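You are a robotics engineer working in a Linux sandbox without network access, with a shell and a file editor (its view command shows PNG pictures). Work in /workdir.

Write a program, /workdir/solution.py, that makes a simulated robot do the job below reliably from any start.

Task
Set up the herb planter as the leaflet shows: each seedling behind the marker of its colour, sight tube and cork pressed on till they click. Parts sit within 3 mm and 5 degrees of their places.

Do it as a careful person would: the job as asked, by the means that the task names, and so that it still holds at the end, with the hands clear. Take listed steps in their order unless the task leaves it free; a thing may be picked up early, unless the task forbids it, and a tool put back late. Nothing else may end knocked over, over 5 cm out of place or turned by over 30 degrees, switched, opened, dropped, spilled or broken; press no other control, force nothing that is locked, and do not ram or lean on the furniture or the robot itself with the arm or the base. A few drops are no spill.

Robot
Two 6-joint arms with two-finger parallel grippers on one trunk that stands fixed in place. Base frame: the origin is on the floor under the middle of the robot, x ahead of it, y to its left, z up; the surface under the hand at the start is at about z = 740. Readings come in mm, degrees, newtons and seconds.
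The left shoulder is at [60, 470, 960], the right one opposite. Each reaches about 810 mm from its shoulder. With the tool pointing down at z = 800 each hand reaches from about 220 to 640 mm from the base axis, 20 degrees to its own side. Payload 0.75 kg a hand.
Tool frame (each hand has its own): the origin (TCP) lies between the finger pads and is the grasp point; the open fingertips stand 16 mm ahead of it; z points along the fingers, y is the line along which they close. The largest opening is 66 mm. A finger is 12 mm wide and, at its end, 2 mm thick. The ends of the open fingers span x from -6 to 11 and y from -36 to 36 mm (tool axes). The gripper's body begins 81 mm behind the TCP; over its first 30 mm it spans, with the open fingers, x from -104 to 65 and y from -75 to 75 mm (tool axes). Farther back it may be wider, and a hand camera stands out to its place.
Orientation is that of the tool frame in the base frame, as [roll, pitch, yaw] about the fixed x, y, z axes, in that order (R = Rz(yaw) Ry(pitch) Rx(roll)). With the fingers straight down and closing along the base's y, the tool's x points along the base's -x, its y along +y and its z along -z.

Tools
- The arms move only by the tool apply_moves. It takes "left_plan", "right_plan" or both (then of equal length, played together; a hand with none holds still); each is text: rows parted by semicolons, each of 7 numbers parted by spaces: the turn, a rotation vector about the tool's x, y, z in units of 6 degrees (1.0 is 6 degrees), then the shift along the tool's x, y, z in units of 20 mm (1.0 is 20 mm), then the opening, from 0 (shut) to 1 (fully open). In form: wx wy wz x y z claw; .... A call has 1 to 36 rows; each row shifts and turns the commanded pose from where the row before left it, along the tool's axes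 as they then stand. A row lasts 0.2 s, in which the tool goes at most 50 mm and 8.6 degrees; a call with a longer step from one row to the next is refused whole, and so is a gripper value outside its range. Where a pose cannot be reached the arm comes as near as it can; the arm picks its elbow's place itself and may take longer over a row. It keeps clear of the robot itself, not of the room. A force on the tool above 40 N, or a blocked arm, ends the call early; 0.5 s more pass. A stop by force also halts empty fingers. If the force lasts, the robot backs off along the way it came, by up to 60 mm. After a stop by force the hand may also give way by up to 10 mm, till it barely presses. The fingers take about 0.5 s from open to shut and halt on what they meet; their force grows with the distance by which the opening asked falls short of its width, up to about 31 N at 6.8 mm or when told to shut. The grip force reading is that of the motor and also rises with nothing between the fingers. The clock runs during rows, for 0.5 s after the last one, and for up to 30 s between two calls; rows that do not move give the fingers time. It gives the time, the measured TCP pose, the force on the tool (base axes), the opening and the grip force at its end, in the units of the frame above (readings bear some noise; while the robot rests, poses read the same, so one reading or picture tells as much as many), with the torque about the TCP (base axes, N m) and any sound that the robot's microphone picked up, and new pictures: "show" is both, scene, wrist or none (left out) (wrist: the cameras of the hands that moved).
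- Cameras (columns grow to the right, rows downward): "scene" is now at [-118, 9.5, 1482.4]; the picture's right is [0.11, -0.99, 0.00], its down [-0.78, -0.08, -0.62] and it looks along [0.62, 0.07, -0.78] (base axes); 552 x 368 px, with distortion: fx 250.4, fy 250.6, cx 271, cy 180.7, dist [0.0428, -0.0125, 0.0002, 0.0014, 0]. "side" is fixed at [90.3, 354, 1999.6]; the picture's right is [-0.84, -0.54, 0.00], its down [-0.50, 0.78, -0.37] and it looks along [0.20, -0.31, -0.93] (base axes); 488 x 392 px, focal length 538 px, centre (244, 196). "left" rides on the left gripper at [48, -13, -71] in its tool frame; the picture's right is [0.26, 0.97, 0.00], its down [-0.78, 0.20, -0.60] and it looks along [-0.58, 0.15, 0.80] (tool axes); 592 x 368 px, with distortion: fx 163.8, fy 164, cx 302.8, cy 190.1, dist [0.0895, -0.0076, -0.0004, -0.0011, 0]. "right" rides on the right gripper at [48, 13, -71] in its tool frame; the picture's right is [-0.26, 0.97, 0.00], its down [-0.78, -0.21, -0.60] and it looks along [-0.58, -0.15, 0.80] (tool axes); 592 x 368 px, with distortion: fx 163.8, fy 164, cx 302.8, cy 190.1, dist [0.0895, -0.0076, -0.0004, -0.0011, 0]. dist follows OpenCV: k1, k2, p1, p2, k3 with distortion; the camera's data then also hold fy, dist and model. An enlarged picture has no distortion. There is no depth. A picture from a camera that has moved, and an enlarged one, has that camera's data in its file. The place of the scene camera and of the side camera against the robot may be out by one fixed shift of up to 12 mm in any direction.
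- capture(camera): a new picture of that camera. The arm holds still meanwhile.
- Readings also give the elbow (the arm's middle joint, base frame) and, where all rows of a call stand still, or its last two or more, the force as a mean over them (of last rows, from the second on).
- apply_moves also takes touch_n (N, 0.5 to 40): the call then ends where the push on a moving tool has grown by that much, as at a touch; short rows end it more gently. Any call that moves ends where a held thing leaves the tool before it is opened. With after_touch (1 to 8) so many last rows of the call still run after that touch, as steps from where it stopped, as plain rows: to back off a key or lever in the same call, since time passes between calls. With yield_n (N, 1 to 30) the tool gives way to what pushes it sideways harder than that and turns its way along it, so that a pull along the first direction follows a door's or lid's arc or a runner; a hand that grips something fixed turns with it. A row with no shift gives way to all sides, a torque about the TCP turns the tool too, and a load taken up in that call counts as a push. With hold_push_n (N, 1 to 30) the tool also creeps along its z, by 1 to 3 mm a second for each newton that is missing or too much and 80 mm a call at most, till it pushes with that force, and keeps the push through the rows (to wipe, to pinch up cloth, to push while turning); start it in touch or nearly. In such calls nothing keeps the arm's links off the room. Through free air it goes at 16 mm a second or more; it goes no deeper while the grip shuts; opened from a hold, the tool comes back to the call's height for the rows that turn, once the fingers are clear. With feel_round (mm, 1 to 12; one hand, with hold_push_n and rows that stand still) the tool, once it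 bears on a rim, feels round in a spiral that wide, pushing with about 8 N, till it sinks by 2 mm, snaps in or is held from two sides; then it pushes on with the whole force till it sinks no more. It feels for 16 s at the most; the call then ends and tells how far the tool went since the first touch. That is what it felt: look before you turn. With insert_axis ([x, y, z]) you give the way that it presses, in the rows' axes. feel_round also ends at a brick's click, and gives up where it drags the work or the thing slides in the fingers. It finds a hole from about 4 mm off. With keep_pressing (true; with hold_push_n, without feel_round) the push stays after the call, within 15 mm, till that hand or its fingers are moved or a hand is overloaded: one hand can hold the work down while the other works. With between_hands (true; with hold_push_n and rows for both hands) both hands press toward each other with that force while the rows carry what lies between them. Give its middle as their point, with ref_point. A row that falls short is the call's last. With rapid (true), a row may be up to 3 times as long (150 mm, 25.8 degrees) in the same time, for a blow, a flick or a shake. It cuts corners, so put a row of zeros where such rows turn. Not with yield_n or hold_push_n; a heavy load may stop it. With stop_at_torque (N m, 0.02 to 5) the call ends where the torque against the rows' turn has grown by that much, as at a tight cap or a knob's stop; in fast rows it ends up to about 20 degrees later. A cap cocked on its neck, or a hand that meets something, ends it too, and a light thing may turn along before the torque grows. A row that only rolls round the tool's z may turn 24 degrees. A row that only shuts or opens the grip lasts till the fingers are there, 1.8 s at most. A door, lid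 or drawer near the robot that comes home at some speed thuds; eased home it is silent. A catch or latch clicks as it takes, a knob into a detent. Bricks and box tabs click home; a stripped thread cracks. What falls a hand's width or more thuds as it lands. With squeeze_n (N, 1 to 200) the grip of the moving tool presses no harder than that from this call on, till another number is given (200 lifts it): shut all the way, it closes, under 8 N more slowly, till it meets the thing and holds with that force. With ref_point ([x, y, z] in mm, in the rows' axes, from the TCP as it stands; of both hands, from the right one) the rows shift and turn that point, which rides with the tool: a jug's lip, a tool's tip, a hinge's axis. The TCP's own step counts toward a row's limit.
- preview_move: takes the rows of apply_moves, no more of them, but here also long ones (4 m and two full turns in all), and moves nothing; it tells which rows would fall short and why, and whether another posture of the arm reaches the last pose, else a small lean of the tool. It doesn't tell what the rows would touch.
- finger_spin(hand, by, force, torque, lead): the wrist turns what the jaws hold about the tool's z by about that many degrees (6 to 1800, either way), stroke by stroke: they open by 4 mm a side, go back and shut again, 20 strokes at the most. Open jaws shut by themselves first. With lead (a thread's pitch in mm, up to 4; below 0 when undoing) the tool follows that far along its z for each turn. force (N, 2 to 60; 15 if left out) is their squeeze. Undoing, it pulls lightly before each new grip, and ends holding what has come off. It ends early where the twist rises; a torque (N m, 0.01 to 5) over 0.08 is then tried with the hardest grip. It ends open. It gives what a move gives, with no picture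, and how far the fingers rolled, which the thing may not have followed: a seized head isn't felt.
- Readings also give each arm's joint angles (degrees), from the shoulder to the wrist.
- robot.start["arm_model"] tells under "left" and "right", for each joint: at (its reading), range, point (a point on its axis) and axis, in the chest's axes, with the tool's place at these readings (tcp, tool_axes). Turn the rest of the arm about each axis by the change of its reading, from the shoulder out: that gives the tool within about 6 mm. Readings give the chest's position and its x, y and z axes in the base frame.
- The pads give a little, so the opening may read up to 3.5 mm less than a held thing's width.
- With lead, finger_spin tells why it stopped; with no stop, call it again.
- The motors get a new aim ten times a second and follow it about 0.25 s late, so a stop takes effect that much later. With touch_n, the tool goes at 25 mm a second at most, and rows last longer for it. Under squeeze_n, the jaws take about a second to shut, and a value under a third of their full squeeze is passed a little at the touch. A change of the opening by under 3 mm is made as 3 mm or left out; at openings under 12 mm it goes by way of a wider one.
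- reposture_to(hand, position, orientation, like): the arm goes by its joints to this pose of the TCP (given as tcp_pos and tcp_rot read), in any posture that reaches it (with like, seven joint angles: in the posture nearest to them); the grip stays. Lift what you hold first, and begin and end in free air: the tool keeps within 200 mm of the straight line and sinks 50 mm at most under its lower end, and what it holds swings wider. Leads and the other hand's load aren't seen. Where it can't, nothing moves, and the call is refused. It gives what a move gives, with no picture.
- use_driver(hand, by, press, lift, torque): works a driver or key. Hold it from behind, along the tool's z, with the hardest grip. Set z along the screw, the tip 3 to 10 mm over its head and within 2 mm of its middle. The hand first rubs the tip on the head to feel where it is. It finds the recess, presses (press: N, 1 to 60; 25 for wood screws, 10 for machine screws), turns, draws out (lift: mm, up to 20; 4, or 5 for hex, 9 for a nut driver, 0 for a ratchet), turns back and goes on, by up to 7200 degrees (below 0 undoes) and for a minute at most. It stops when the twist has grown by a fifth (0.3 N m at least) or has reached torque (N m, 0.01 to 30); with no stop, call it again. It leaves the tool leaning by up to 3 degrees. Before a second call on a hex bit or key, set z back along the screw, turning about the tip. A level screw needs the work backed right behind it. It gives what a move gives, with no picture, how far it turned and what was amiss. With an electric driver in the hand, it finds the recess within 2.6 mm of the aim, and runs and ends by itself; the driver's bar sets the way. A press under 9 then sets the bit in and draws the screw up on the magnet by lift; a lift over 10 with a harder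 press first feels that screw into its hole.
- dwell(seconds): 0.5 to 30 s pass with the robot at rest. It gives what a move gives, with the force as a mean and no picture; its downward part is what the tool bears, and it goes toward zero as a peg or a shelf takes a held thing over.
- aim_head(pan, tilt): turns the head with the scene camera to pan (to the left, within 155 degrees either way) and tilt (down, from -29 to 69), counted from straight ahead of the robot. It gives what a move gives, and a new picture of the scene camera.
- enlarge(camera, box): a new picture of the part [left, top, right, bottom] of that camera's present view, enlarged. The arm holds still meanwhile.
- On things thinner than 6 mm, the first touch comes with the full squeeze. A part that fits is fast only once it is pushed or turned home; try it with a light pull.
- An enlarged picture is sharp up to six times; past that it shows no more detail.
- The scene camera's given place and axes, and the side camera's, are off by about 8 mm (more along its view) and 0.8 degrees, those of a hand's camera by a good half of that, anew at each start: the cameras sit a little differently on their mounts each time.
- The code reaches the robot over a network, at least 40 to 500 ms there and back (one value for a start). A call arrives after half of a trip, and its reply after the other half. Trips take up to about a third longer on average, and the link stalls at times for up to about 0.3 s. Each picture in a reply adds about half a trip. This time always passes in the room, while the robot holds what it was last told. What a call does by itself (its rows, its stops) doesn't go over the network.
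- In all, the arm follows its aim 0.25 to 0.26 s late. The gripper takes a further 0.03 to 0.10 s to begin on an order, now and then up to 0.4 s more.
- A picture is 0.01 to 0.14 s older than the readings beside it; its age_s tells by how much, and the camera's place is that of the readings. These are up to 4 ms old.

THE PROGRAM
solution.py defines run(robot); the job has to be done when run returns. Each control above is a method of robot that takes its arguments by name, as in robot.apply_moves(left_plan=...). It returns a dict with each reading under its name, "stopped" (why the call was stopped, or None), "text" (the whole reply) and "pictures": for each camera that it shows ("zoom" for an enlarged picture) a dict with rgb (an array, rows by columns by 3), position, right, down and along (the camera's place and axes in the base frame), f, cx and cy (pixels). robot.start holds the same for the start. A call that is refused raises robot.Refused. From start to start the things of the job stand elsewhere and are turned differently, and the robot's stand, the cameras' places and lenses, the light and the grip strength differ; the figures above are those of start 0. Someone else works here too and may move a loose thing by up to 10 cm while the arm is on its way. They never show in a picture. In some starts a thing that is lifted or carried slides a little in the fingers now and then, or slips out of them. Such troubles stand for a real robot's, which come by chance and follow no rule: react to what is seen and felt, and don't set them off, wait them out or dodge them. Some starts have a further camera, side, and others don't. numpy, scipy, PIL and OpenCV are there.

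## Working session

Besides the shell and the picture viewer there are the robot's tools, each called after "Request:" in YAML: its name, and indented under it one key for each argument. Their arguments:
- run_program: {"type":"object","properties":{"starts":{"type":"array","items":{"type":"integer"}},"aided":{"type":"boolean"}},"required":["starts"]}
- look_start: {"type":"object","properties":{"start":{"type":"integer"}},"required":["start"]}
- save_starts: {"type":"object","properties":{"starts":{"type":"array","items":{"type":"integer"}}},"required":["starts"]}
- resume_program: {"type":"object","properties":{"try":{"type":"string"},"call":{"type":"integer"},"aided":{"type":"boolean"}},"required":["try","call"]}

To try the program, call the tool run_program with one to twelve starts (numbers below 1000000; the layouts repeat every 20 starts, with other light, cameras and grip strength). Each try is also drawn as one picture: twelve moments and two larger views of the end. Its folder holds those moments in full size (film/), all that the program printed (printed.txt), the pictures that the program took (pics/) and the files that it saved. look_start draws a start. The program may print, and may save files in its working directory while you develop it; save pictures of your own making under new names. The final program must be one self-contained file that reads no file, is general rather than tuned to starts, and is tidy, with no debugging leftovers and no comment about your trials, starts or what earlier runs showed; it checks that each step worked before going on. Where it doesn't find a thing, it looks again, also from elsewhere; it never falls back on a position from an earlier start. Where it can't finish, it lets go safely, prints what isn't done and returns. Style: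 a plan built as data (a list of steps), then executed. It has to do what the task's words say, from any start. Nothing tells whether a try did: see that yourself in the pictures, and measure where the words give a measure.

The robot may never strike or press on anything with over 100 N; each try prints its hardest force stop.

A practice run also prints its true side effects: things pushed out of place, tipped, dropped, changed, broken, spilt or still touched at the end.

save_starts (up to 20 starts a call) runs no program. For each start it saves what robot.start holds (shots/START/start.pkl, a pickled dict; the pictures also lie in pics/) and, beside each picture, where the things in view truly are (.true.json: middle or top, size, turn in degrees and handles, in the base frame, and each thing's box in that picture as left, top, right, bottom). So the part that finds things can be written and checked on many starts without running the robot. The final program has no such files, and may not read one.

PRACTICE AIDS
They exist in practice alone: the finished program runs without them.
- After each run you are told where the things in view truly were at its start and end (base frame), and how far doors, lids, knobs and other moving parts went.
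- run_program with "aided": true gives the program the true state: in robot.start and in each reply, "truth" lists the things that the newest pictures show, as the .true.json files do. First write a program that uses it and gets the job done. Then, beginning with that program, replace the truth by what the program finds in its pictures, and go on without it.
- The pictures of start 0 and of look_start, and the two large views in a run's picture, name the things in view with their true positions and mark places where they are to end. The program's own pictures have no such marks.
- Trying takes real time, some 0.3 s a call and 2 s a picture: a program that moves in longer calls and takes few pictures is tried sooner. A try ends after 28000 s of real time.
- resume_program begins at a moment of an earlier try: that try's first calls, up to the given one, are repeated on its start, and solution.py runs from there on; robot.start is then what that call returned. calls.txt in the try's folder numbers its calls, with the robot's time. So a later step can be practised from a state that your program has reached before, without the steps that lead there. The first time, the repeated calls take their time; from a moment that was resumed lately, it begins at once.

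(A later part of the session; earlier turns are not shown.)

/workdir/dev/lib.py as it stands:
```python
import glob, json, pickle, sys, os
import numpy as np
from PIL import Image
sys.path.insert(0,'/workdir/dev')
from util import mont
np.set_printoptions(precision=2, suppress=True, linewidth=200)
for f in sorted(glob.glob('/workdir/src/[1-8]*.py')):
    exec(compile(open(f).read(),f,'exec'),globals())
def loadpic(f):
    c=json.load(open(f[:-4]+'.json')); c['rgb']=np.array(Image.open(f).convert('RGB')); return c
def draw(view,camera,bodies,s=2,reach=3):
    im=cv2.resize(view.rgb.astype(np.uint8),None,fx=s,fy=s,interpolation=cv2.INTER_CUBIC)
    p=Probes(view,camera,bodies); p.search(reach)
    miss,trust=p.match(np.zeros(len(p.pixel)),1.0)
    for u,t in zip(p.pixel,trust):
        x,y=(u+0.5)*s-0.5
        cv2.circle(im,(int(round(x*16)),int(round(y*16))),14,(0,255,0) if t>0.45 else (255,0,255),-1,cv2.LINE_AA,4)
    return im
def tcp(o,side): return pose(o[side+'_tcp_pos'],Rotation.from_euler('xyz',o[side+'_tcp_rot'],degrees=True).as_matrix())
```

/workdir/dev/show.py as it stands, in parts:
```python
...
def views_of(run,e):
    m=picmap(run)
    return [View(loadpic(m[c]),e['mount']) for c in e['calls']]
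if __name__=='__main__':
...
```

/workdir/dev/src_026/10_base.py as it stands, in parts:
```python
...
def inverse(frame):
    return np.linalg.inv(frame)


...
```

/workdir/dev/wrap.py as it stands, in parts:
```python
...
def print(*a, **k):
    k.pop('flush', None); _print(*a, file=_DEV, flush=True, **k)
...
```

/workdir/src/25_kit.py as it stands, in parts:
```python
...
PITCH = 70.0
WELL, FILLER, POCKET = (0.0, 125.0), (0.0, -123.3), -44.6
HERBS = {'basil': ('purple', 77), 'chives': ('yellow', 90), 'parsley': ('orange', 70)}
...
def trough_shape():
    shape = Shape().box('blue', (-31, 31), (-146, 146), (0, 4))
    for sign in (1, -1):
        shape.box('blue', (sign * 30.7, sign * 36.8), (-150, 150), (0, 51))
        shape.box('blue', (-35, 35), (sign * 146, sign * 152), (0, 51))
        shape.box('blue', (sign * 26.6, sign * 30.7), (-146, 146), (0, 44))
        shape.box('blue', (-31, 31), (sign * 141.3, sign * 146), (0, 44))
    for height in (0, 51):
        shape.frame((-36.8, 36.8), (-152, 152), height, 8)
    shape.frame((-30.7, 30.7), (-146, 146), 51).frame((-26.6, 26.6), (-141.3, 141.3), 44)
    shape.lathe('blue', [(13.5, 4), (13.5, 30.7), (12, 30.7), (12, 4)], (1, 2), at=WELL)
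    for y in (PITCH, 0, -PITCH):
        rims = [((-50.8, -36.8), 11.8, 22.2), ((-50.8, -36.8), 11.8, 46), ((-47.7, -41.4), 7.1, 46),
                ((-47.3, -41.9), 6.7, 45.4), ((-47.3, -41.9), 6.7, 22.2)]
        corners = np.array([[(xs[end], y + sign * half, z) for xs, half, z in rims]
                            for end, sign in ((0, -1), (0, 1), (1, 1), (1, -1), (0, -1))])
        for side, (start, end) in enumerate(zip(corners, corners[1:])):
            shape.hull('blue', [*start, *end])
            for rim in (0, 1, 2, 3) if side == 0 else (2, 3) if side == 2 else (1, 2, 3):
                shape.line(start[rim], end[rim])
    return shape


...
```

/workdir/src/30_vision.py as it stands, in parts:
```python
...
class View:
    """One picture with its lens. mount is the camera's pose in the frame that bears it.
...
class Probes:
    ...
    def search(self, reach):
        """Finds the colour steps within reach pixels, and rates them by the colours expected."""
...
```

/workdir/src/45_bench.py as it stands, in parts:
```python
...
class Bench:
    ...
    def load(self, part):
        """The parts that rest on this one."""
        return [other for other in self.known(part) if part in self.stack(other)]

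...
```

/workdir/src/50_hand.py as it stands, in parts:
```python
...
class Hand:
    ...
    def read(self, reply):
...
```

```bash
cd /workdir/dev; cat > jl.py <<'E'
import pickle,glob,numpy as np,sys
np.set_printoptions(precision=2,suppress=True,linewidth=200)
J=pickle.load(open(glob.glob('/workdir/runs/%s/joint.pkl'%sys.argv[1])[0],'rb'))
f=lambda v,n=2:' '.join('%5.*f'%(n,x) for x in v)
for e in J:
    if int(sys.argv[2])<=e['call']<=int(sys.argv[3]):
        by=[b for b in e['by'] if b not in('ease','follow','command')][0]
        print(e['call'],by[:5].ljust(5),'daim',f((e['aim']-e['aim0'])[1:3]),'dq',f((e['q']-e['q0'])[1:3]),'lag',f((e['aim']-e['q'])[[1,2,4]]),'sag',f(e['sag'][[1,2,4]]),'dz %.1f'%(e['J'][2]@(e['q']-e['q0'])),'el %.0f'%e['q'][2],'Fz',e['F'][2])
E
python3 jl.py 027_start114 36 72; echo; python3 jl.py 027_start108 105 138
```

```text
37 move  daim  0.20  5.21 dq -0.05  4.91 lag -0.26  1.18 -1.19 sag -1.06  0.39 -0.47 dz -22.0 el 51 Fz 0.8
40 line_ daim -0.01 -0.05 dq  0.01  0.59 lag -0.34  0.65 -0.57 sag -1.06  0.69 -0.75 dz -2.2 el 51 Fz 0.4
41 line_ daim  0.01 -0.01 dq -0.01  0.05 lag -0.32  0.58 -0.53 sag -1.06  0.68 -0.69 dz -0.2 el 51 Fz 1.8
42 sink  daim  0.67  0.01 dq  0.20  0.15 lag  0.15  0.43 -0.39 sag -1.06  0.66 -0.66 dz -3.0 el 52 Fz 0.7
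43 sink  daim  0.27 -0.03 dq  0.42 -0.04 lag -0.00  0.44 -0.48 sag -1.06  0.66 -0.66 dz -4.8 el 51 Fz 0.7
44 sink  daim  0.25  0.02 dq  0.14  0.14 lag  0.11  0.32 -0.41 sag -1.06  0.66 -0.66 dz -2.4 el 52 Fz 2.0
45 sink  daim  0.25  0.02 dq  0.04 -0.07 lag  0.32  0.40 -0.44 sag -1.06  0.66 -0.66 dz -0.1 el 52 Fz 3.2
46 move  daim -1.53 -1.07 dq  0.09 -1.35 lag -1.31  0.69 -0.96 sag -1.06  0.66 -0.66 dz 5.5 el 50 Fz -0.6
49 line_ daim -0.01  0.08 dq -0.03 -0.05 lag -1.28  0.77 -0.89 sag -1.06  0.68 -0.73 dz 0.9 el 50 Fz -1.4
50 line_ daim -0.01  0.02 dq -0.01 -0.01 lag -1.28  0.80 -1.00 sag -1.06  0.70 -0.76 dz 0.2 el 50 Fz -0.6
51 sink  daim  1.58  0.02 dq  0.19  0.37 lag  0.12  0.45 -0.17 sag -1.06  0.71 -0.80 dz -3.2 el 51 Fz 2.1
52 sink  daim  0.27 -0.03 dq  0.09  0.07 lag  0.29  0.35 -0.18 sag -1.06  0.71 -0.80 dz -1.7 el 51 Fz 4.3
53 move  daim -0.35 -1.03 dq  0.06 -0.67 lag -0.12 -0.01 -0.48 sag -1.06  0.71 -0.80 dz 1.8 el 50 Fz 0.3
56 line_ daim -0.01  0.06 dq  0.08 -0.20 lag -0.19  0.22 -0.64 sag -1.03  0.56 -0.74 dz 0.2 el 50 Fz 0.9
57 sink  daim  0.68  0.01 dq  0.35 -0.08 lag  0.14  0.32 -0.56 sag -1.03  0.52 -0.73 dz -3.4 el 50 Fz 3.2
58 sink  daim  0.27 -0.02 dq  0.09 -0.13 lag  0.32  0.42 -0.50 sag -1.03  0.52 -0.73 dz -0.1 el 50 Fz 4.9
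59 move  daim -0.38 -1.44 dq  0.16 -0.71 lag -0.23 -0.30 -0.02 sag -1.03  0.52 -0.73 dz 1.7 el 49 Fz -0.2
62 move  daim -1.85  0.49 dq -0.07 -0.07 lag -2.03  0.30 -0.49 sag -0.98  0.36 -0.61 dz 2.1 el 49 Fz -1.9
63 line_ daim  0.00  0.03 dq -0.13 -0.04 lag -1.89  0.38 -0.20 sag -1.12  0.35 -0.59 dz 2.2 el 49 Fz -1.5
64 sink  daim  2.11 -0.01 dq  0.22  0.04 lag -0.01  0.33 -0.44 sag -1.12  0.36 -0.53 dz -3.3 el 49 Fz 0.6
65 sink  daim  0.24  0.03 dq  0.18 -0.12 lag  0.05  0.48 -0.38 sag -1.12  0.36 -0.53 dz -1.2 el 49 Fz 1.8
66 move  daim -2.68  0.57 dq -0.79  0.47 lag -1.84  0.59 -0.66 sag -1.12  0.36 -0.53 dz 5.9 el 49 Fz -1.4
69 line_ daim -0.00 -0.04 dq -0.13  0.19 lag -1.73  0.46 -0.57 sag -1.13  0.40 -0.55 dz 0.6 el 49 Fz -1.6
70 sink  daim  1.96 -0.00 dq  0.37 -0.02 lag -0.14  0.48 -0.42 sag -1.13  0.40 -0.56 dz -3.9 el 49 Fz 1.0
71 sink  daim  0.26  0.01 dq  0.17  0.25 lag -0.05  0.24 -0.42 sag -1.13  0.40 -0.56 dz -3.7 el 49 Fz 0.9
72 sink  daim  0.26 -0.02 dq  0.10 -0.20 lag  0.10  0.42 -0.58 sag -1.13  0.40 -0.56 dz -0.2 el 49 Fz 3.5

105 move  daim -2.32 -0.33 dq -0.28  0.39 lag -1.82 -0.30  0.00 sag -1.22  0.59 -0.65 dz 1.3 el 56 Fz -3.7
109 line_ daim -0.01  0.14 dq -0.20 -0.09 lag -1.69  0.05 -0.39 sag -1.17  0.38 -0.55 dz 3.0 el 56 Fz -2.9
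110 line_ daim -0.01  0.02 dq  0.00 -0.07 lag -1.70  0.14 -0.49 sag -1.08  0.35 -0.52 dz 0.5 el 56 Fz -3.0
111 sink  daim  2.14 -0.00 dq  0.10  0.18 lag  0.35 -0.05 -0.06 sag -1.08  0.33 -0.52 dz -1.1 el 56 Fz -0.2
112 move  daim -0.16 -0.84 dq  0.10 -0.48 lag  0.08 -0.41 -0.13 sag -1.08  0.33 -0.52 dz 0.4 el 55 Fz -0.3
116 line_ daim  0.00  0.11 dq  0.21 -0.46 lag -0.06  0.04 -0.46 sag -0.83  0.17 -0.46 dz 0.2 el 55 Fz -1.0
117 sink  daim  0.76 -0.01 dq  0.44  0.10 lag  0.26 -0.06 -0.30 sag -0.79  0.16 -0.46 dz -6.2 el 55 Fz 1.8
118 sink  daim  0.26  0.04 dq  0.28 -0.45 lag  0.23  0.43 -0.52 sag -0.79  0.16 -0.46 dz -0.3 el 55 Fz 2.9
119 move  daim -2.75  0.72 dq -0.13 -0.08 lag -2.39  1.23 -0.81 sag -0.79  0.16 -0.46 dz 2.1 el 55 Fz -4.3
123 line_ daim -0.00 -0.10 dq -0.18  0.12 lag -2.05  0.67 -0.48 sag -1.48  0.37 -0.51 dz 1.0 el 55 Fz -3.8
124 line_ daim  0.00 -0.01 dq  0.03 -0.09 lag -2.07  0.75 -0.58 sag -1.41  0.40 -0.51 dz 0.0 el 55 Fz -2.0
125 sink  daim  1.94  0.02 dq  0.03  0.01 lag -0.16  0.76 -0.70 sag -1.41  0.43 -0.52 dz -0.7 el 55 Fz 0.9
126 move  daim -2.27 -0.18 dq -0.21  0.19 lag -2.22  0.38 -0.58 sag -1.41  0.43 -0.52 dz 0.8 el 55 Fz -3.6
130 line_ daim  0.01 -0.12 dq -0.16 -0.26 lag -2.01  0.45 -0.59 sag -1.47  0.39 -0.53 dz 4.4 el 55 Fz -3.5
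131 line_ daim -0.00  0.00 dq -0.05  0.07 lag -1.96  0.39 -0.56 sag -1.39  0.40 -0.54 dz -0.1 el 55 Fz -3.9
132 sink  daim  2.04  0.00 dq -0.01 -0.01 lag  0.09  0.41 -0.35 sag -1.39  0.40 -0.54 dz 1.2 el 55 Fz 0.8
133 move  daim -0.38 -0.21 dq  0.01 -0.03 lag -0.31  0.23 -0.55 sag -1.39  0.40 -0.54 dz -0.6 el 55 Fz -0.1
137 line_ daim -0.01  0.13 dq  0.20 -0.32 lag -0.44  0.56 -0.55 sag -1.22  0.39 -0.54 dz -1.4 el 55 Fz -0.4
138 sink  daim -0.31 -0.20 dq  0.43 -0.05 lag -1.18  0.41 -0.54 sag -1.18  0.41 -0.54 dz -5.1 el 55 Fz 0.1
```

```bash
cd /workdir; dev/lg 027_start114 76 260 | grep "sink\|PUT\|FETCH" | cut -c1-70 | paste - - | head -14; dev/lg 027_start114 200 260 | head -24; dev/lg 027_start110 30 126 | grep "sink\|PUT" | cut -c1-70 | paste - -
```

```text
#77 sink 1 [1.3 1.5 5.7 0.5 -0.3 0] F [-0.9 -1.3 1.1]	#83 sink 2 [0.5 0.7 0.6 0.3 -0.2 -0.1] F [0 0.5 2.6]
#89 sink 2 [-0.2 1.3 1.2 0.2 0.1 0.1] F [-0.9 0.5 1.2]	#95 sink 1 [0.4 1.1 2.6 0.7 0.1 0.1] F [-1.7 -1.7 0.7]
#101 sink 1 [0.2 0.9 4.4 0.3 -0.6 0.1] F [-4 -3.9 1.3]	#107 sink 2 [0.9 -0.1 0.9 0 0 -0.2] F [-3.3 -3.5 3.9]
#113 sink 1 [2.2 1.2 2.1 0.3 -0.1 0.1] F [1.1 0.9 1.5]	#118 PUT float gap 6.7 h45 t29
#130 sink 1 [1.2 0.7 3.3 0.4 -0.4 -0.1] F [1.3 1.2 2.3]	#137 sink 2 [0.1 -0.8 -2.4 0 -0.4 -0.1] F [-5.5 -5.1 0.7]
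#142 sink 1 [1.2 2.1 6.2 0.3 -0.7 0.2] F [-1.3 -1.1 2.1]	#148 sink 2 [-0.3 -0.3 -0.1 -0.1 0.4 -0.2] F [-5 -6.1 1.6]
#154 sink 2 [-0.5 -0.1 0.2 0 0.5 0.2] F [-2.6 -3.1 0.9]	#161 sink 1 [1.4 1.4 5.5 0.4 -0.6 0.1] F [-0.3 -0.5 1]
#168 sink 2 [1.5 1.2 4.5 0.3 -0.6 0.1] F [0.2 0.4 2.4]	#174 sink 2 [0.6 0.5 1.2 0 0.1 0.1] F [-0.1 0.1 2.2]
#180 sink 2 [-0.1 0.4 0.4 0.3 -0.3 0] F [1.7 1.6 1.6]	#187 sink 2 [1 1.2 0.3 0.2 -0.5 0.1] F [1.2 1.8 3]
#193 sink 2 [0.5 0 1.9 0.1 0.1 -0.2] F [-0.9 -2.5 0.2]	#199 sink 2 [1 1.2 1.9 0.3 0 -0.1] F [1.8 1.7 1.2]
#204 PUT float gap 7.0 h45 t30	#214 sink 2 [0.5 -1.6 -7.4 -0.5 0.1 0.1] F [-2.5 -5 1.4]
#224 FETCH deck [398.7 -112 752] lean 0 right h-0 t15 t 317.4	#232 sink 1 [0.8 0.6 0.6 0.2 -0.3 -0.1] F [0.1 0.3 2.1]
#236 PUT deck gap 28.6 h-0 t15	#250 sink 2 [-0.8 -1 -5.5 -0.6 0.3 0.1] F [-0.3 -1.3 0.5]
#204 survey missing ['float'] 
 TILTED level float [280.0, -390.0, 995.0] -145.0 29
#204 PUT float gap 7.0 h45 t30
#207 fit1 right d=[2.8 -1 -2.7 1 0.2 0.4] 0.92 | trough [1.7 -1 0 0 0 0.2] 1156/0.91 | float [-0.2 0 0.6 0 0.4 0] 245/0.99
#207 off [-3.7 -0.3 47.1 -0.2 1.2 0.1] gap 7.0 F [-2.7 -3 0.6]
#210 fit1 right d=[-0.4 0.5 0.5 -0.1 -0.1 -0.1] 0.92 | trough [-0.2 0.1 0 0 0 0] 1185/0.92 | float [0.2 0 -0.4 0 -0.2 0] 238/0.98
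#210 off [2 2.2 30.4 0.4 -0.4 0] gap 7.0 F [-1.2 -1.5 2]
#212 line_up 2 [-0.1 -0.1 0 -0.1 -0.1 0] up 2.2
#214 sink 2 [0.5 -1.6 -7.4 -0.5 0.1 0.1] F [-2.5 -5 1.4]
#216 fit1 right d=[-1.6 0.2 0.6 -0.3 -0.3 0] 0.89 | trough [-0.4 0.4 0 0 0 -0.2] 1184/0.87 | float [0.1 0 -0.5 0 0 0] 240/0.98
#216 off [-1.2 -2.6 17.5 -0.7 -0.1 0.3] gap 7.0 F [-2.5 -5 1.4]
#219 fit1 right d=[-1.4 1 0.3 -0.3 -0.3 -0.3] 0.92 | trough [-0.5 0.9 0 0 0 0.1] 1173/0.93 | float [0.7 0.1 -0.4 0.1 -0.5 -0.1] 144/0.99
#219 off [-1.4 -2.1 0.8 -0.4 -0.5 0.2] gap 7.0 F [-6 -7.9 7]
#224 fit1 right d=[-0.5 0 0 0 0 -0.1] 0.91 | float [-1.8 -0.7 1.4 0.7 -0.3 0] 205/0.92
#224 off [-2.5 -2.6 1.4 0.7 -0.3 0.5] gap 19.9 F [0.4 0.9 -2.8]
#224 FETCH deck [398.7 -112 752] lean 0 right h-0 t15 t 317.4
#226 fit2 right d=[-3 4 -0.8 0.1 0.3 -0.3] 0.89 | deck [0.2 -0.2 0 0 0 0.3] 805/0.85 | ?parsley seedling 37/0.21
#230 fit1 right d=[0.3 -1 -0.6 0 -0.4 -0.1] 0.88 | deck [-0.1 -0.9 0 0 0 -0.2] 1503/0.83
#231 line_up 1 [0.2 -0.1 0 0 -0.1 0] up 7.2
#232 sink 1 [0.8 0.6 0.6 0.2 -0.3 -0.1] F [0.1 0.3 2.1]
#233 shut 28.6
#235 fit1 right d=[0 1.1 0.4 0 0.3 0] 0.91 | deck [0 -0.2 -0.4 0 -0.4 0] 1320/0.85
#236 PUT deck gap 28.6 h-0 t15
#240 fit2 right d=[5.6 0.5 1.1 0 0.1 -0.2] 0.91 | trough [2.9 0.3 0 0 0 -0.1] 2684/0.91 | deck [-0.1 0.1 0.2 0 -0.2 0] 1828/0.92
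#30 sink 1 [0.1 0.3 0 0.3 0.1 0.1] F [-1.3 1.8 0.5]	#34 PUT float gap 6.8 h-35 t14
#45 sink 3 [-0.6 -1.1 -4.2 -0.1 -0.5 -0.1] F [-1.6 0.4 3.8]	#55 sink 4 [-0.8 -0.1 -3 -0.1 0.3 -0.2] F [1.1 0.2 3.3]
#61 sink 1 [0.6 -0.7 4.3 -0.2 -0.5 0.2] F [1.2 -0.3 1.8]	#66 sink 1 [0.5 -0.4 1.3 -0.3 -0.3 0.2] F [-3.2 2 0.3]
#72 sink 1 [1.2 -1.1 5.9 -0.3 -0.4 -0.2] F [0 -1.1 0.9]	#78 sink 1 [1.4 -1.7 3.5 -0.5 -0.6 -0.2] F [-2.5 1.6 -0.2]
#86 sink 3 [-0.6 -0.6 -2.5 0 0.3 -0.2] F [-2.9 1.2 2.8]	#94 sink 3 [0.1 0.1 -1.1 0.2 -0.3 0.1] F [0.3 0 1.6]
#102 sink 4 [-1.5 0 -4.1 0 0.7 -0.1] F [2.2 -2.1 2.8]	#108 sink 1 [2.2 -1 6.6 -0.3 -0.8 -0.1] F [0.6 -0.6 2.2]
#116 sink 4 [-2 -1 -6.5 0.3 0.5 -0.1] F [-3.1 0.9 2.4]	
```

```bash
cd /workdir/dev; cat > seat.py <<'E'
import glob,re,sys,numpy as np,collections
np.set_printoptions(precision=1,suppress=True,linewidth=200)
T=collections.defaultdict(list)
for pat in sys.argv[1:]:
  for f in sorted(glob.glob('/workdir/runs/%s/dev.txt'%pat)):
    cur=None;offs=[]
    for l in list(open(f))+['FETCH']:
        if any(k in l for k in('FETCH','PRESS','PUT','survey')):
            if cur and len(offs)>1 and offs[-1][2]<3 and offs[-2][2]<5: T[cur].append(np.r_[offs[-2][:3],offs[-1][:3]])
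            cur=None;offs=[]
        m=re.search(r'PUT (.*?)  ?(\(|gap)',l)
        if m: cur=m[1].split()[-1]
        m=re.search(r' off \[(.*?)\]',l)
        if m: offs.append(np.array(m[1].split(),float))
for k,v in T.items(): v=np.array(v);print(k,len(v),'held',v[:,:3].mean(0),v[:,:3].std(0),'free',v[:,3:].mean(0),v[:,3:].std(0))
E
python3 seat.py '02[1-7]*'; python3 show.py 027_start114 55 210
```

```text
float 18 held [ 0.6 -2.  -0.4] [1.  0.5 0.9] free [-0.2 -1.9 -0.1] [1.1 0.6 1. ]
deck 14 held [-0.2 -0.   0.8] [0.8 0.6 0.4] free [-0.   0.1  0.4] [0.6 0.6 0.5]
tube 9 held [ 0.  -1.3  1.5] [0.3 0.5 0.4] free [-0.2 -1.4  1.4] [0.6 0.5 0.5]
stop 29 held [ 0.6 -0.3  0.3] [1.5 1.1 0.6] free [ 1.  -0.1  0.1] [1.4 1.4 0.5]
cork 10 held [-0.3 -0.   1.9] [0.5 0.9 0.5] free [-0.2  0.   1.4] [0.9 1.1 0.7]
marker 25 held [ 0.3 -0.1 -0.3] [0.8 0.5 0.7] free [ 0.1 -0.  -0. ] [0.8 0.6 0.5]
pot 24 held [0.3 0.6 0.4] [0.7 1.  0.9] free [ 0.1  0.5 -0.1] [0.9 1.1 0.4]
seedling 32 held [-1.6  0.4  1.2] [0.8 0.7 0.4] free [-2.6  0.8  1.1] [1.7 0.8 0.4]
```

View /workdir/dev/o.png

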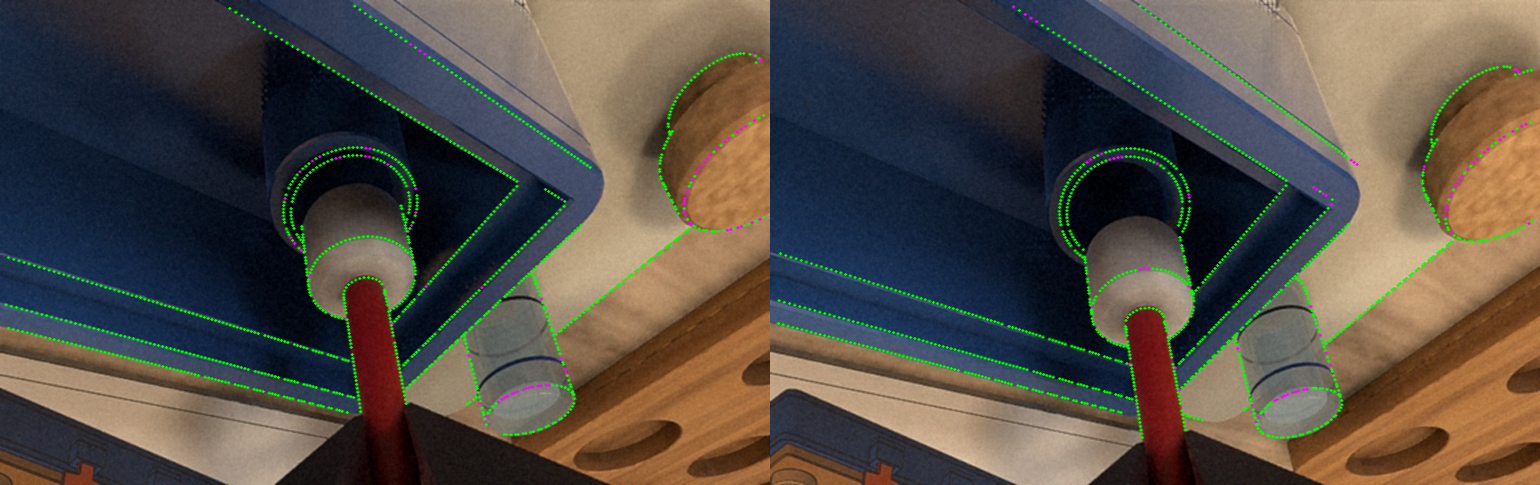

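```bash
cd /workdir/dev; python3 seat.py '027*'; cat ba.py
```

```text
float 4 held [-0.  -1.7 -0.2] [0.8 0.3 0.7] free [-1.3 -1.6  0.6] [0.7 0.6 0.6]
deck 3 held [-0.7  0.5  0.9] [0.9 0.2 0.1] free [-0.4  0.8  0.5] [0.5 0.  0.3]
tube 3 held [ 0.1 -1.5  1.3] [0.2 0.4 0.2] free [ 0.2 -1.5  1. ] [0.3 0.4 0. ]
stop 5 held [0.4 0.6 0.3] [1.5 1.3 0.7] free [0.7 1.  0.3] [0.8 1.4 0.7]
cork 3 held [-0.3 -0.2  1.4] [0.4 0.8 0.1] free [0.4 0.3 0.8] [0.3 0.7 0.1]
pot 9 held [0.3 0.7 0.5] [0.4 1.  0.5] free [ 0.4  0.5 -0.3] [0.6 1.2 0.3]
seedling 9 held [-0.8  0.2  1.5] [0.4 0.7 0.4] free [-0.8  0.4  1.5] [0.5 0.5 0.3]
marker 6 held [ 0.1 -0.1 -0.3] [0.5 0.4 0.3] free [0.5 0.3 0.1] [0.3 0.4 0.3]
"""bundle adjustment of curve offsets"""
from show import *
from multiprocessing import Pool
from collections import defaultdict
def family(n): return n.split()[-1]
def one(a):
    run,e=a
    V=views_of(run,e); B=bodies_of(e)
    for b,q in zip(B,e['bodies']):
        if q['name']:
            b.slack=np.array((2,2,2,2,2,2.) if q['rides'] else (1.5,1.5,0,0,0,1) if q['pose'][2,3]<753 else (1.5,1.5,1,.3,.3,1))
            if not q['rides']:
                z=q['pose'][2,3]; z=752 if z<754.5 else z
                b.pose=upright((*q['pose'][:2,3],z),yaw_of(q['pose']))
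            pass
            b.pivot=pose(q['pivot']); b.start=b.pose@b.pivot
    f=Fit(e['out'][0],(3,3,3,1,1,1),B).run(V,(3,2)); X=f.bearer
    if f.support<0.75: return None
    loose=[b for b in B if b.slack is not None]; n=6+6*len(loose)
    cols={}; A=[];Bm=[];r=[];W=[]
    for v in V:
        sc=min(v.focal[0]/V[0].focal[0],3); p=Probes(v,X,B); p.search(np.ceil(2.5*sc))
        rows,moved=p.slopes(X,B,loose); miss,trust=p.match(moved,1.0*np.sqrt(sc))
        for i in np.flatnonzero((trust>0.4)&(p.gain>0.9)):
            b=B[p.body[i]]; name=e['bodies'][p.body[i]]['name']
            if b.support<0.6: continue
            k=6+6*loose.index(b); pull=rows[i,k:k+3]@b.pose[:3,:3]
            c=p.edge[i]%1000; nc=len(b.shape.curves)
            if c<nc:
                P=b.shape.curves[c][0]; ring=len(P)>=24 and norm(P[0]-P[-1])<2 and np.ptp(P[:,0])>3; ctr=P.mean(0)
                rad=unit((p.local[i]-ctr)*(1,1,0))@pull if ring else 0
                if ring and norm(ctr[:2])<0.01 and family(name)!='deck': pull=pull*(0,0,1)
            else:
                z=p.local[i,2]; c=-1-[j for j,l in enumerate(b.shape.limbs) if l[3]-.01<=z<=l[5]+.01][0]; l=b.shape.limbs[-1-c]; f=(z-l[3])/(l[5]-l[3])
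                rad=unit(p.local[i]*(1,1,0))@pull; pull=np.array([rad*(1-f),rad*f,0]); rad=0
            key=(family(name),int(c)); j=cols.setdefault(key,len(cols))
            A.append(rows[i]);Bm.append((j,*pull,rad));r.append(miss[i]);W.append((j,trust[i],p.gain[i],sc))
    if not A: return None
    A=np.array(A);r=np.array(r);W=np.array(W);j=W[:,0].astype(int);cnt=np.bincount(j,W[:,1])
    w=W[:,1]/(0.2*W[:,3]+cnt[j]/2.5*((0.08*W[:,2])**2+(0.15*W[:,3])**2))
    C=np.zeros((len(r),4*len(cols)))
    for i,q in enumerate(Bm): C[i,4*int(q[0]):4*int(q[0])+4]=q[1:]
    pr=1/np.maximum(np.concatenate([(5,5,5,2,2,2)]+[b.slack for b in loose]),1e-3)**2
    H=np.linalg.inv(A.T@(A*w[:,None])+np.diag(pr)); AC=A.T@(C*w[:,None])
    return list(cols),C.T@(C*w[:,None])-AC.T@H@AC, C.T@(w*r)-AC.T@H@(A.T@(w*r))
if __name__=='__main__':
    jobs=[]; fams=sys.argv[1].split(',')
    for r in sys.argv[2:]:
        for run in glob.glob('/workdir/runs/'+r):
            for e in pickle.load(open(run+'/log.pkl','rb')):
                if 0: continue
                if e['tag'] and not e['tag'].startswith('cal') and not(e['tag']=='left' and run.endswith('018_start1') and e['calls'][0]>75) and any(b['name'] and family(b['name']) in fams and b['seen']>100 for b in e['bodies']): jobs.append((run,e))
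    jobs=jobs[::len(jobs)//130+1]
    R=[x for x in Pool(2).map(one,jobs) if x]; print(len(jobs),len(R))
    keys=sorted({k for x in R for k in x[0]}); ix={k:i for i,k in enumerate(keys)}
    H=np.eye(4*len(keys))/0.6**2; g=np.zeros(4*len(keys))
    for ks,h,b in R:
        I=np.concatenate([4*ix[k]+np.arange(4) for k in ks]); H[np.ix_(I,I)]+=h; g[I]+=b
    S=np.linalg.inv(H); x=(S@g).reshape(-1,4); sd=np.sqrt(np.diag(S)).reshape(-1,4)
    shapes={family(n):k.shape for n,k in KINDS.items()}
    for k,o,s in zip(keys,x,sd):
        if k[0] not in fams or s.min()>0.3: continue
        sh=shapes[k[0]]
        if k[1]<0: l=sh.limbs[-1-k[1]]; print(k[0],'limb',l[2:],'-> r0 %.2f r1 %.2f'%(l[2]+o[0],l[4]+o[1])); continue
        P=sh.curves[k[1]][0]; c=P.mean(0); ring=len(P)>=24 and norm(P[0]-P[-1])<2 and np.ptp(P[:,0])>3
        c4=np.r_[c,norm(P[0]-c) if ring else 0]
        print(k[0],' '.join('%s %.1f%s'%(n,c4[i],'%+.2f'%o[i] if s[i]<0.4 else '') for i,n in enumerate('xyzr') if (ring or i<3 and (np.ptp(P[:,i])<0.1 or abs(c[i])>1))and not(ring and i<2 and s[i]>0.55)))
```

```bash
cd /workdir; python3 - <<'E'
def sub(f,a,b):
    s=open(f).read(); assert s.count(a)==1,(f,a); open(f,'w').write(s.replace(a,b))
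sub('src/25_kit.py',"WELL, FILLER, POCKET = (0.0, 125.0), (0.0, -123.3), -44.6","WELL, FILLER, POCKET = (0.0, 123.3), (0.0, -123.3), -44.6")
sub('src/25_kit.py',"[(13.5, 4), (13.5, 30.7), (12, 30.7), (12, 4)]","[(14.8, 4), (14.8, 30.7), (11.8, 30.7), (11.8, 4)]")
sub('dev/show.py',"    return [View(loadpic(m[c]),e['mount']) for c in e['calls']]","    V=[View(loadpic(m[c]),e['mount']) for c in e['calls']]\n    for v in V[1:]: v.drift=v.mount@inverse(V[0].given)@v.given@inverse(v.mount)\n    return V")
E
cd dev; time python3 ba.py trough,deck,seedling,pot,float,cork,tube,marker '027*' | awk '{k=$1; $1=""; if(k!=p){printf "\n%s:",k;p=k}; printf "%s;",$0}' | cut -c1-2300
```

```text
121: 121;
cork: limb (16, 12.5, 16, 24) -> r0 16.07 r1 16.11; limb (10.2, 0.3, 11.8, 12.5) -> r0 10.51 r1 11.69; z 0.3+0.07 r 10.2+0.25; z 12.5-0.39 r 16.0+0.02; z 25.7-0.17 r 15.0-0.11;
deck: x -30.0-0.05 z 0.0+0.69; x 30.0-0.17 z 0.0; y -145.0-0.18 z 0.0; y 145.0+0.44 z 0.0+0.31; x -30.0-0.00 z 15.0-0.19; x 30.0-0.21 z 15.0+0.49; y -145.0-0.18 z 15.0+0.28; y 145.0+0.15 z 15.0+0.12; x -0.0+0.39 y 70.0+0.20 z 0.0+0.22 r 21.6-0.13; x -0.0-0.00 y 70.0+0.05 z 15.0+0.15 r 21.6-0.03; x -0.0+0.32 y -0.0-0.05 z 0.0+0.19 r 21.6-0.16; x -0.0-0.03 y -0.0-0.12 z 15.0-0.02 r 21.6-0.15; x -0.0+0.26 y -70.0-0.19 z 0.0+0.19 r 21.6-0.11; x -0.0-0.07 y -70.0-0.12 z 15.0+0.11 r 21.6-0.14; x -0.0+0.38 y -123.3+0.02 z 0.0+0.42 r 11.8-0.29; x -0.0-0.14 y -123.3-0.15 z 15.0+0.08 r 11.8-0.10; x 0.0-0.12 y 123.3+0.14 z 21.0+0.36 r 8.4+0.11; x -0.0-0.07 y 123.3+0.17 z 23.0-0.15 r 5.6+0.12;
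float: limb (3.8, 20, 3.8, 63) -> r0 3.86 r1 3.93; limb (10, 0, 10, 17) -> r0 9.95 r1 10.02; z 17.0+0.32 r 10.0-0.08; z 20.0-0.09 r 3.8+0.06;
marker: x -2.0+0.10 y 6.0-0.02 z 16.5; x -2.0-0.03 y 12.0 z 31.0+0.03; x -2.0+0.02 y 18.0-0.08 z 43.0; x -2.0-0.29 z 54.0-0.00; x -2.0+0.03 y -18.0-0.00 z 43.0; x -2.0+0.12 y -12.0 z 31.0-0.13; x -2.0+0.08 y -6.0-0.05 z 16.5; x -2.0+0.27 y -5.2-0.03 z 1.5; x -2.0+0.02 z 0.0+0.23; x 2.0-0.13 y 6.0-0.00 z 16.5; x 2.0-0.13 y 12.0 z 31.0-0.14; x 2.0-0.24 y 18.0+0.10 z 43.0; x 2.0-0.12 z 54.0-0.19; x 2.0-0.24 y -18.0-0.11 z 43.0; x 2.0-0.37 y -12.0 z 31.0-0.52; x 2.0-0.30 y -6.0-0.21 z 16.5;
pot: limb (26, 26.3, 26, 38) -> r0 26.07 r1 26.00; limb (18.2, 0.3, 21, 26.3) -> r0 18.45 r1 20.70; z 0.3+0.42 r 18.2+0.31; z 26.3-0.06 r 26.0+0.01; z 38.0-0.11 r 26.0+0.04; z 37.6-0.36 r 17.2+0.02;
seedling: limb (16.1, 20, 16.7, 49) -> r0 16.28 r1 16.79; limb (14.2, 0.3, 16.1, 20) -> r0 14.39 r1 15.95; z 0.3+0.28 r 14.2+0.14; z 50.0+0.11 r 15.2+0.12;
trough: x -36.8-0.08 z 0.0+0.15; y -152.0-0.52 z 0.0+0.66; y 152.0+0.24 z 0.0-0.12; x -36.8-0.10 z 51.0-0.01; x 36.8+0.08 z 51.0-0.18; y -152.0-0.39 z 51.0-0.29; y 152.0+0.30 z 51.0-0.31; x -30.7-0.16 z 51.0-0.23; x 30.7+0.03 z 51.0-0.16; y -146.0-0.52 z 51.0-0.27; y 146.0+0.24 z 51.0-0.11; x -26.6+0.54 z 44.0-1.00; x 26.6+0.01 z 44.0-0.29; y -141.3 z 44.0-0.22; y 141.3+0.05 z 44.0-0.04; x -0.0+0.06 y 123.3+0.12 z 30.7-0.62 r 14.8-0.13; x 0.0-0.03 y 123.3+0.08 z 30.7-0.26 r 11.8-0.02; x -50.8-0.07 y 70.0 z 22.2-0.13; x -50.8-0.21 y 70.0 z 46.0+0.15; x -47.7+0.19 y 70.0 z 46.0-0.26; x -47.3-0.09 y 70.0 z 45.4+0.12; x -43.8 y 81.8+0.05 z 46.0-0.20; x -44.6 y 77.1-0.07 z 46.0-0.06; x -44.6 y 76.7+0.08 z 45.4+0.14; x -41.4-0.22 y 70.0 z 46.0+0.29; x -41.9-0.07 y 70.0 z 45.4-0.14; x -43.8 y 58.2+0.12 z 46.0-0.27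; x -44.6 y 62.9+0.24 z 46.0-0.17; x -44.6 y 63.3+0.01 z 45.4+0.23; x -50.8-0.05 z 22.2-0.19; x -50.8-0.17 z 46.0+0.23; x -47.7+0.19 z 46.0-0.19; x -47.3-0.10 z 45.4+0.26; x -43.8 y 11.8-0.11 z 46.0-0.06; x -44.6 y 7.1-0.24 z 46.0-0.03; x -44.6 y 6.7+0.02 z 45.4+0.41; x -41.4-0.25 z 46.0+0.23; x -41.9-0.07 z 45.4-0.12; x -43.8 y -11.8+0.05 z 46.0-0.08; x -44.6 y -7.1+0.17 z 46.0-0.10; x -44.6 y -6.7-0.06 z 45.4+0.35; x -50.8+0.04 y -70.0 z 22.2-0.25; x -50.8-0.17 y -70.0 z 46.0+0.22; x -47.7+0.23 y -70.0 z 46.0-0.23; x -47.3-0.07 y -70.0 z 45.4+0.21; x -43.8 y -58.2-0.10 z 46.0-0.31; x -44.6 y -62.9-0.30 z 46.0-0.08; x -44.6 y -63.3-0.03 z 45.4+0.37; x -41.4-0.25 y -70.0 z 46.0+0.19; x -41.9-0.06 y -70.0 z 45.4-0.08; x -43.8 y -81.8-0.10 z 46.0-0.19; x -44.6 y -77.1+0.03 z 46.0-0.22; x -44.6 y -76.7-0.14 z 45.4+0.06;
tube: limb (12.7, 0, 12.7, 44) -> r0 12.73 r1 12.78; z 0.0+0.27 r 12.7+0.05; z 44.0-0.19 r 12.7+0.08;
real	2m13.614s
user	4m21.203s
sys	0m1.545s
```

```bash
cd /workdir; dev/lg 027_start106 728 756 | cut -c1-150; cd dev; python3 - <<'E'
import pickle,numpy as np
np.set_printoptions(precision=1,suppress=True)
for r,cs in (('027_start106',(747,748,749)),('027_start110',(138,139,140)),('027_start108',(136,137,138))):
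    for e in pickle.load(open('../runs/%s/joint.pkl'%r,'rb')):
        if e['call'] in cs: print(r,e['call'],e['by'][:3],len(e['aims']),(e['pose']@e['hold'])[:3,3])
E
grep -n "^13[5-9] \|^140 " ../runs/027_start110/calls.txt | cut -c1-100
```

```text
#729 fit1 right d=[0.2 0.4 0.1 0 0 -0.1] 0.94 | trough [0.1 0.2 0 0 0 0] 1226/0.95 | basil marker [-0.3 0 0.4 0.1 1.4 0.2] 235/0.93
#729 off [0.9 -0.6 0.1 0.1 1.2 -0.1] gap 35.0 F [-6.5 -6.3 2.4]
#734 fit1 right d=[-0.7 -0.3 -0.3 0.1 -0.1 0.1] 0.96 | basil marker [-2 0 0.2 -0.3 -0.3 0.2] 316/0.99
#734 off [0 -0.5 0.2 -0.3 -0.3 0.4] gap 48.0 F [2.4 2.1 -1.3]
#734 FETCH basil marker [573.9 -21.3 780] lean 0 left h-10 t45 t 1374.6
#737 fit2 left d=[-1.8 1.8 -0.3 -0.4 0.3 0.1] 0.92 | basil marker [0.1 -0.1 0 0 0 -1.4] 106/0.97
#741 fit1 left d=[0.6 0.4 0.1 -0.1 0.3 -0.2] 0.92 | basil marker [0.4 0.3 0 0 0 -0.3] 335/0.90
#743 line_up 2 [0 0 0 0 0.7 0] up 3.1
#744 sink 1 [0.9 -0.1 0.1 0 0.5 0.2] F [2.1 -2.5 0.8]
#745 shut 33.8
#747 fit1 left d=[0.3 0.2 0.1 0 0.2 -0.1] 0.91 | basil marker [-0.8 -0.1 1.2 -2.2 -1.2 -2.6] 263/0.95
#748 PUT basil marker gap 33.8 h-14 t43
 #749 ['stopped in row 5 (left hand): the held thing left the tool; the commanded pose is now the measured one']
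basil marker: the basil marker has slipped out of the left hand
#755 survey missing ['basil marker'] float 0.00
basil marker: no basil marker is in sight
027_start106 748 ['follow', 'move', 'fetch'] 7 [571.4 -20.  780.6]
027_start106 749 ['follow', 'travel', 'put'] 14 [562.   -1.2 772.6]
027_start110 139 ['follow', 'move', 'fetch'] 7 [459.7  40.4 774.3]
027_start110 140 ['follow', 'travel', 'put'] 11 [460.3  40.2 842.8]
027_start108 137 ['line_up', 'enters', '<genexpr>'] 1 [572.2 -59.  814.4]
027_start108 138 ['ease', 'sink', 'enters'] 3 [576.5 -53.7 809.3]
135:135 214.9 s apply_moves
136:136 216.4 s apply_moves
137:137 216.6 s capture
138:138 217.6 s enlarge
139:139 221.1 s apply_moves
140:140 223.2 s apply_moves
```

```bash
cd /workdir/dev; python3 - <<'E'
import pickle,numpy as np
np.set_printoptions(precision=1,suppress=True,linewidth=200)
for e in pickle.load(open('../runs/027_start106/joint.pkl','rb')):
    if e['call'] in (744,745,748,749): print(e['call'],'q0',e['q0'],'aim',e['aim'],'q',e['q'],'F',e['F'],e['pose'][:3,3])
E
python3 show.py 027_start106 746 747; ls ../runs/027_start106/film
```

```text
744 q0 [ 52.5  65.1  35.5 -38.8  50.5  56.1] aim [ 52.5  64.2  38.1 -39.5  48.9  57.1] q [ 52.5  65.3  35.5 -38.9  50.2  56.3] F [ 2.1 -2.5  0.8] [568.3 -19.9 833.4]
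745 q0 [ 52.5  65.3  35.5 -38.9  50.2  56.3] aim [ 52.5  64.2  38.1 -39.5  48.9  57.1] q [ 52.6  65.3  35.6 -38.9  50.2  55.5] F [ 0.  -1.1  3.3] [567.5 -20.5 833.2]
748 q0 [ 52.6  65.2  35.7 -38.9  50.2  55.5] aim [ 52.5  60.9  36.3 -38.   51.9  53.8] q [ 52.7  64.9  35.6 -37.4  51.5  53.7] F [ 11.3 -15.4  -8.3] [563.7 -19.4 834.3]
749 q0 [ 52.7  64.9  35.6 -37.4  51.5  53.7] aim [ 52.3  61.   38.4 -36.5  54.9  50.9] q [ 52.4  64.1  37.2 -35.9  55.   50.6] F [ 3.5 -6.2 -0.1] [557.   -4.6 826.5]
00_0s.png
01_68s.png
02_119s.png
03_191s.png
04_303s.png
05_457s.png
06_698s.png
07_863s.png
08_1064s.png
09_1313s.png
10_1436s.png
11_1457s.png
```

View /workdir/dev/o.png

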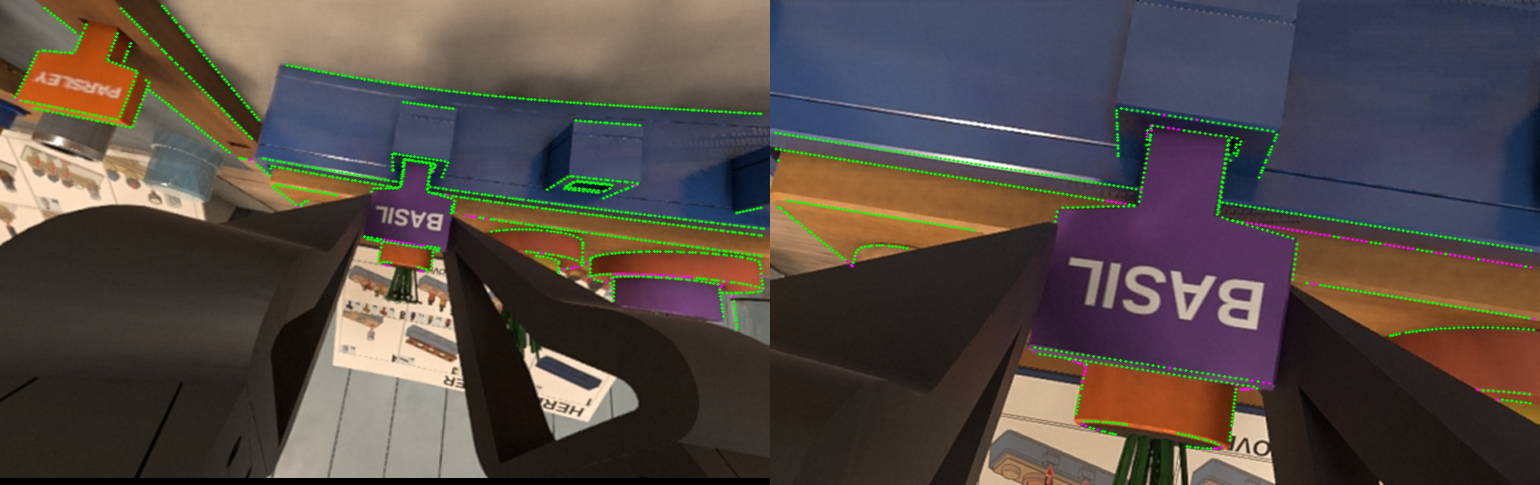

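```bash
cd /workdir; dev/lg 027_start108 66 138 | grep fit | sed -E 's/^(#[0-9]+).*\| deck/\1/' | paste - - -;  dev/lg 027_start106 60 150 | grep fit | grep deck | sed -E 's/^(#[0-9]+).*\| deck/\1/' | paste - - -; dev/lg 027_start106 60 150 | grep "off\|sink\|PUT" | cut -c1-60 | paste - -
```

```text
#68 [-0.6 -1 0 -0.3 -0.5 -0.1] 863/0.83	#73 [0.5 -0.7 -1.1 -0.4 0.2 -0.3] 1672/0.85	#77 [0 0.1 0 0 0 0] 1671/0.91
#84 [0 0 0 0 -0.1 0] 1671/0.91	#91 [0 -0.1 0 -0.1 0.1 0] 1680/0.87	#95 [0 0.1 0 0.1 0 0] 1673/0.85
#101 [0.1 0 0 0.1 0.1 0] 1666/0.80	#108 [0 0 0 0 -0.1 0] 1672/0.79	#115 [-0.1 0 0 -0.1 -0.1 0] 1672/0.86
#122 [0 0.1 0.1 0.2 0.1 0] 1672/0.81	#129 [0 0 -0.1 0 0 0] 1670/0.79	#136 [-0.1 -0.1 0 -0.2 -0.2 0] 1672/0.86
#61 [0.1 -0.4 0 0 0 0] 984/0.83	#67 [0.1 -0.1 -0.7 -0.4 -0.4 0] 816/0.89	#72 [0.1 -0.5 -0.3 -0.2 0.3 -0.1] 1595/0.92
#76 [0 0 -0.1 -0.1 0 0] 1595/0.94	#85 [0 0 0 0 0 0] 1595/0.94	#95 [0 0 0 0 0 0] 1594/0.93
#104 [0 0.1 0.1 0.1 0 0] 1593/0.93	#108 [0 0 0 0 0 0] 1591/0.94	#117 [0.1 -0.2 -0.3 -0.3 0 -0.1] 1336/0.90
#122 [0 0.1 0.1 0.2 0 0.2] 1204/0.90	#126 [0.2 0 0.2 0.6 0.1 -0.3] 1188/0.91	#131 [2.1 0.9 0.1 0.2 0.5 0.1] 1212/0.90
#64 sink 1 [0.6 -0.3 0.3 0 -0.6 -0.2] F [-2.7 2.4 0.2]	#68 PUT deck gap 53.9 h-1 t20
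#72 off [1.8 4.2 38.6 0.5 1.3 0.3] gap 53.9 F [-3.4 3.4 -0.4	#76 off [0 -1.5 30.3 -0.3 -0.4 -0.4] gap 53.9 F [8.4 -5.4 -2
#81 sink 2 [0.4 1 3.6 0.1 -0.4 0.2] F [-3.2 2.9 -0.3]	#85 off [-0.6 2 31.9 0.2 -0.3 0.2] gap 53.9 F [1.6 0.8 -1.7]
#91 sink 3 [-0.3 0.2 -2.7 0 -0.3 0.1] F [0.9 -2.4 0.6]	#95 off [0.5 -0.4 36.7 -0.3 -0.5 0] gap 53.9 F [5.9 -4.6 -3.
#101 sink 4 [-1.8 1.4 -6 0.5 0.4 0] F [-7 3.8 -1.9]	#104 off [-0.8 2 20.7 0.6 0.8 0.2] gap 53.9 F [-7 3.8 -1.9]
#108 off [0.9 -2 18.2 -2.1 -0.3 0.1] gap 53.9 F [8.5 -4.7 -3	#114 sink 4 [-0.7 1.1 -4.2 0.4 0.2 0.3] F [-1.2 1.8 0.2]
#117 off [-1 0.1 7.6 -1.7 0.1 -0.1] gap 53.9 F [-1.2 1.8 0.2	#122 off [-0.5 0.2 4 -1 -0.2 -0.5] gap 53.9 F [-5.3 2.9 -0.5
#126 off [-1.6 0.3 1 0.2 0.1 -0.1] gap 53.9 F [-2.5 1.4 1]	#131 off [-0.7 0.8 0.1 0.2 0.5 0] gap 66.0 F [0.7 -0.1 -2.3]
#140 sink 1 [-0.1 0.2 -1.2 0 0.2 0.1] F [-3.6 1 1]	#144 PUT sight tube gap 24.8 h-25 t22
#147 off [-2.1 1.4 25.3 0.6 0.2 0.2] gap 24.8 F [-2.6 1.7 0.	#150 off [1.5 0.6 12.2 -0.1 -0.4 0.2] gap 24.8 F [1.3 -0.8 1
```

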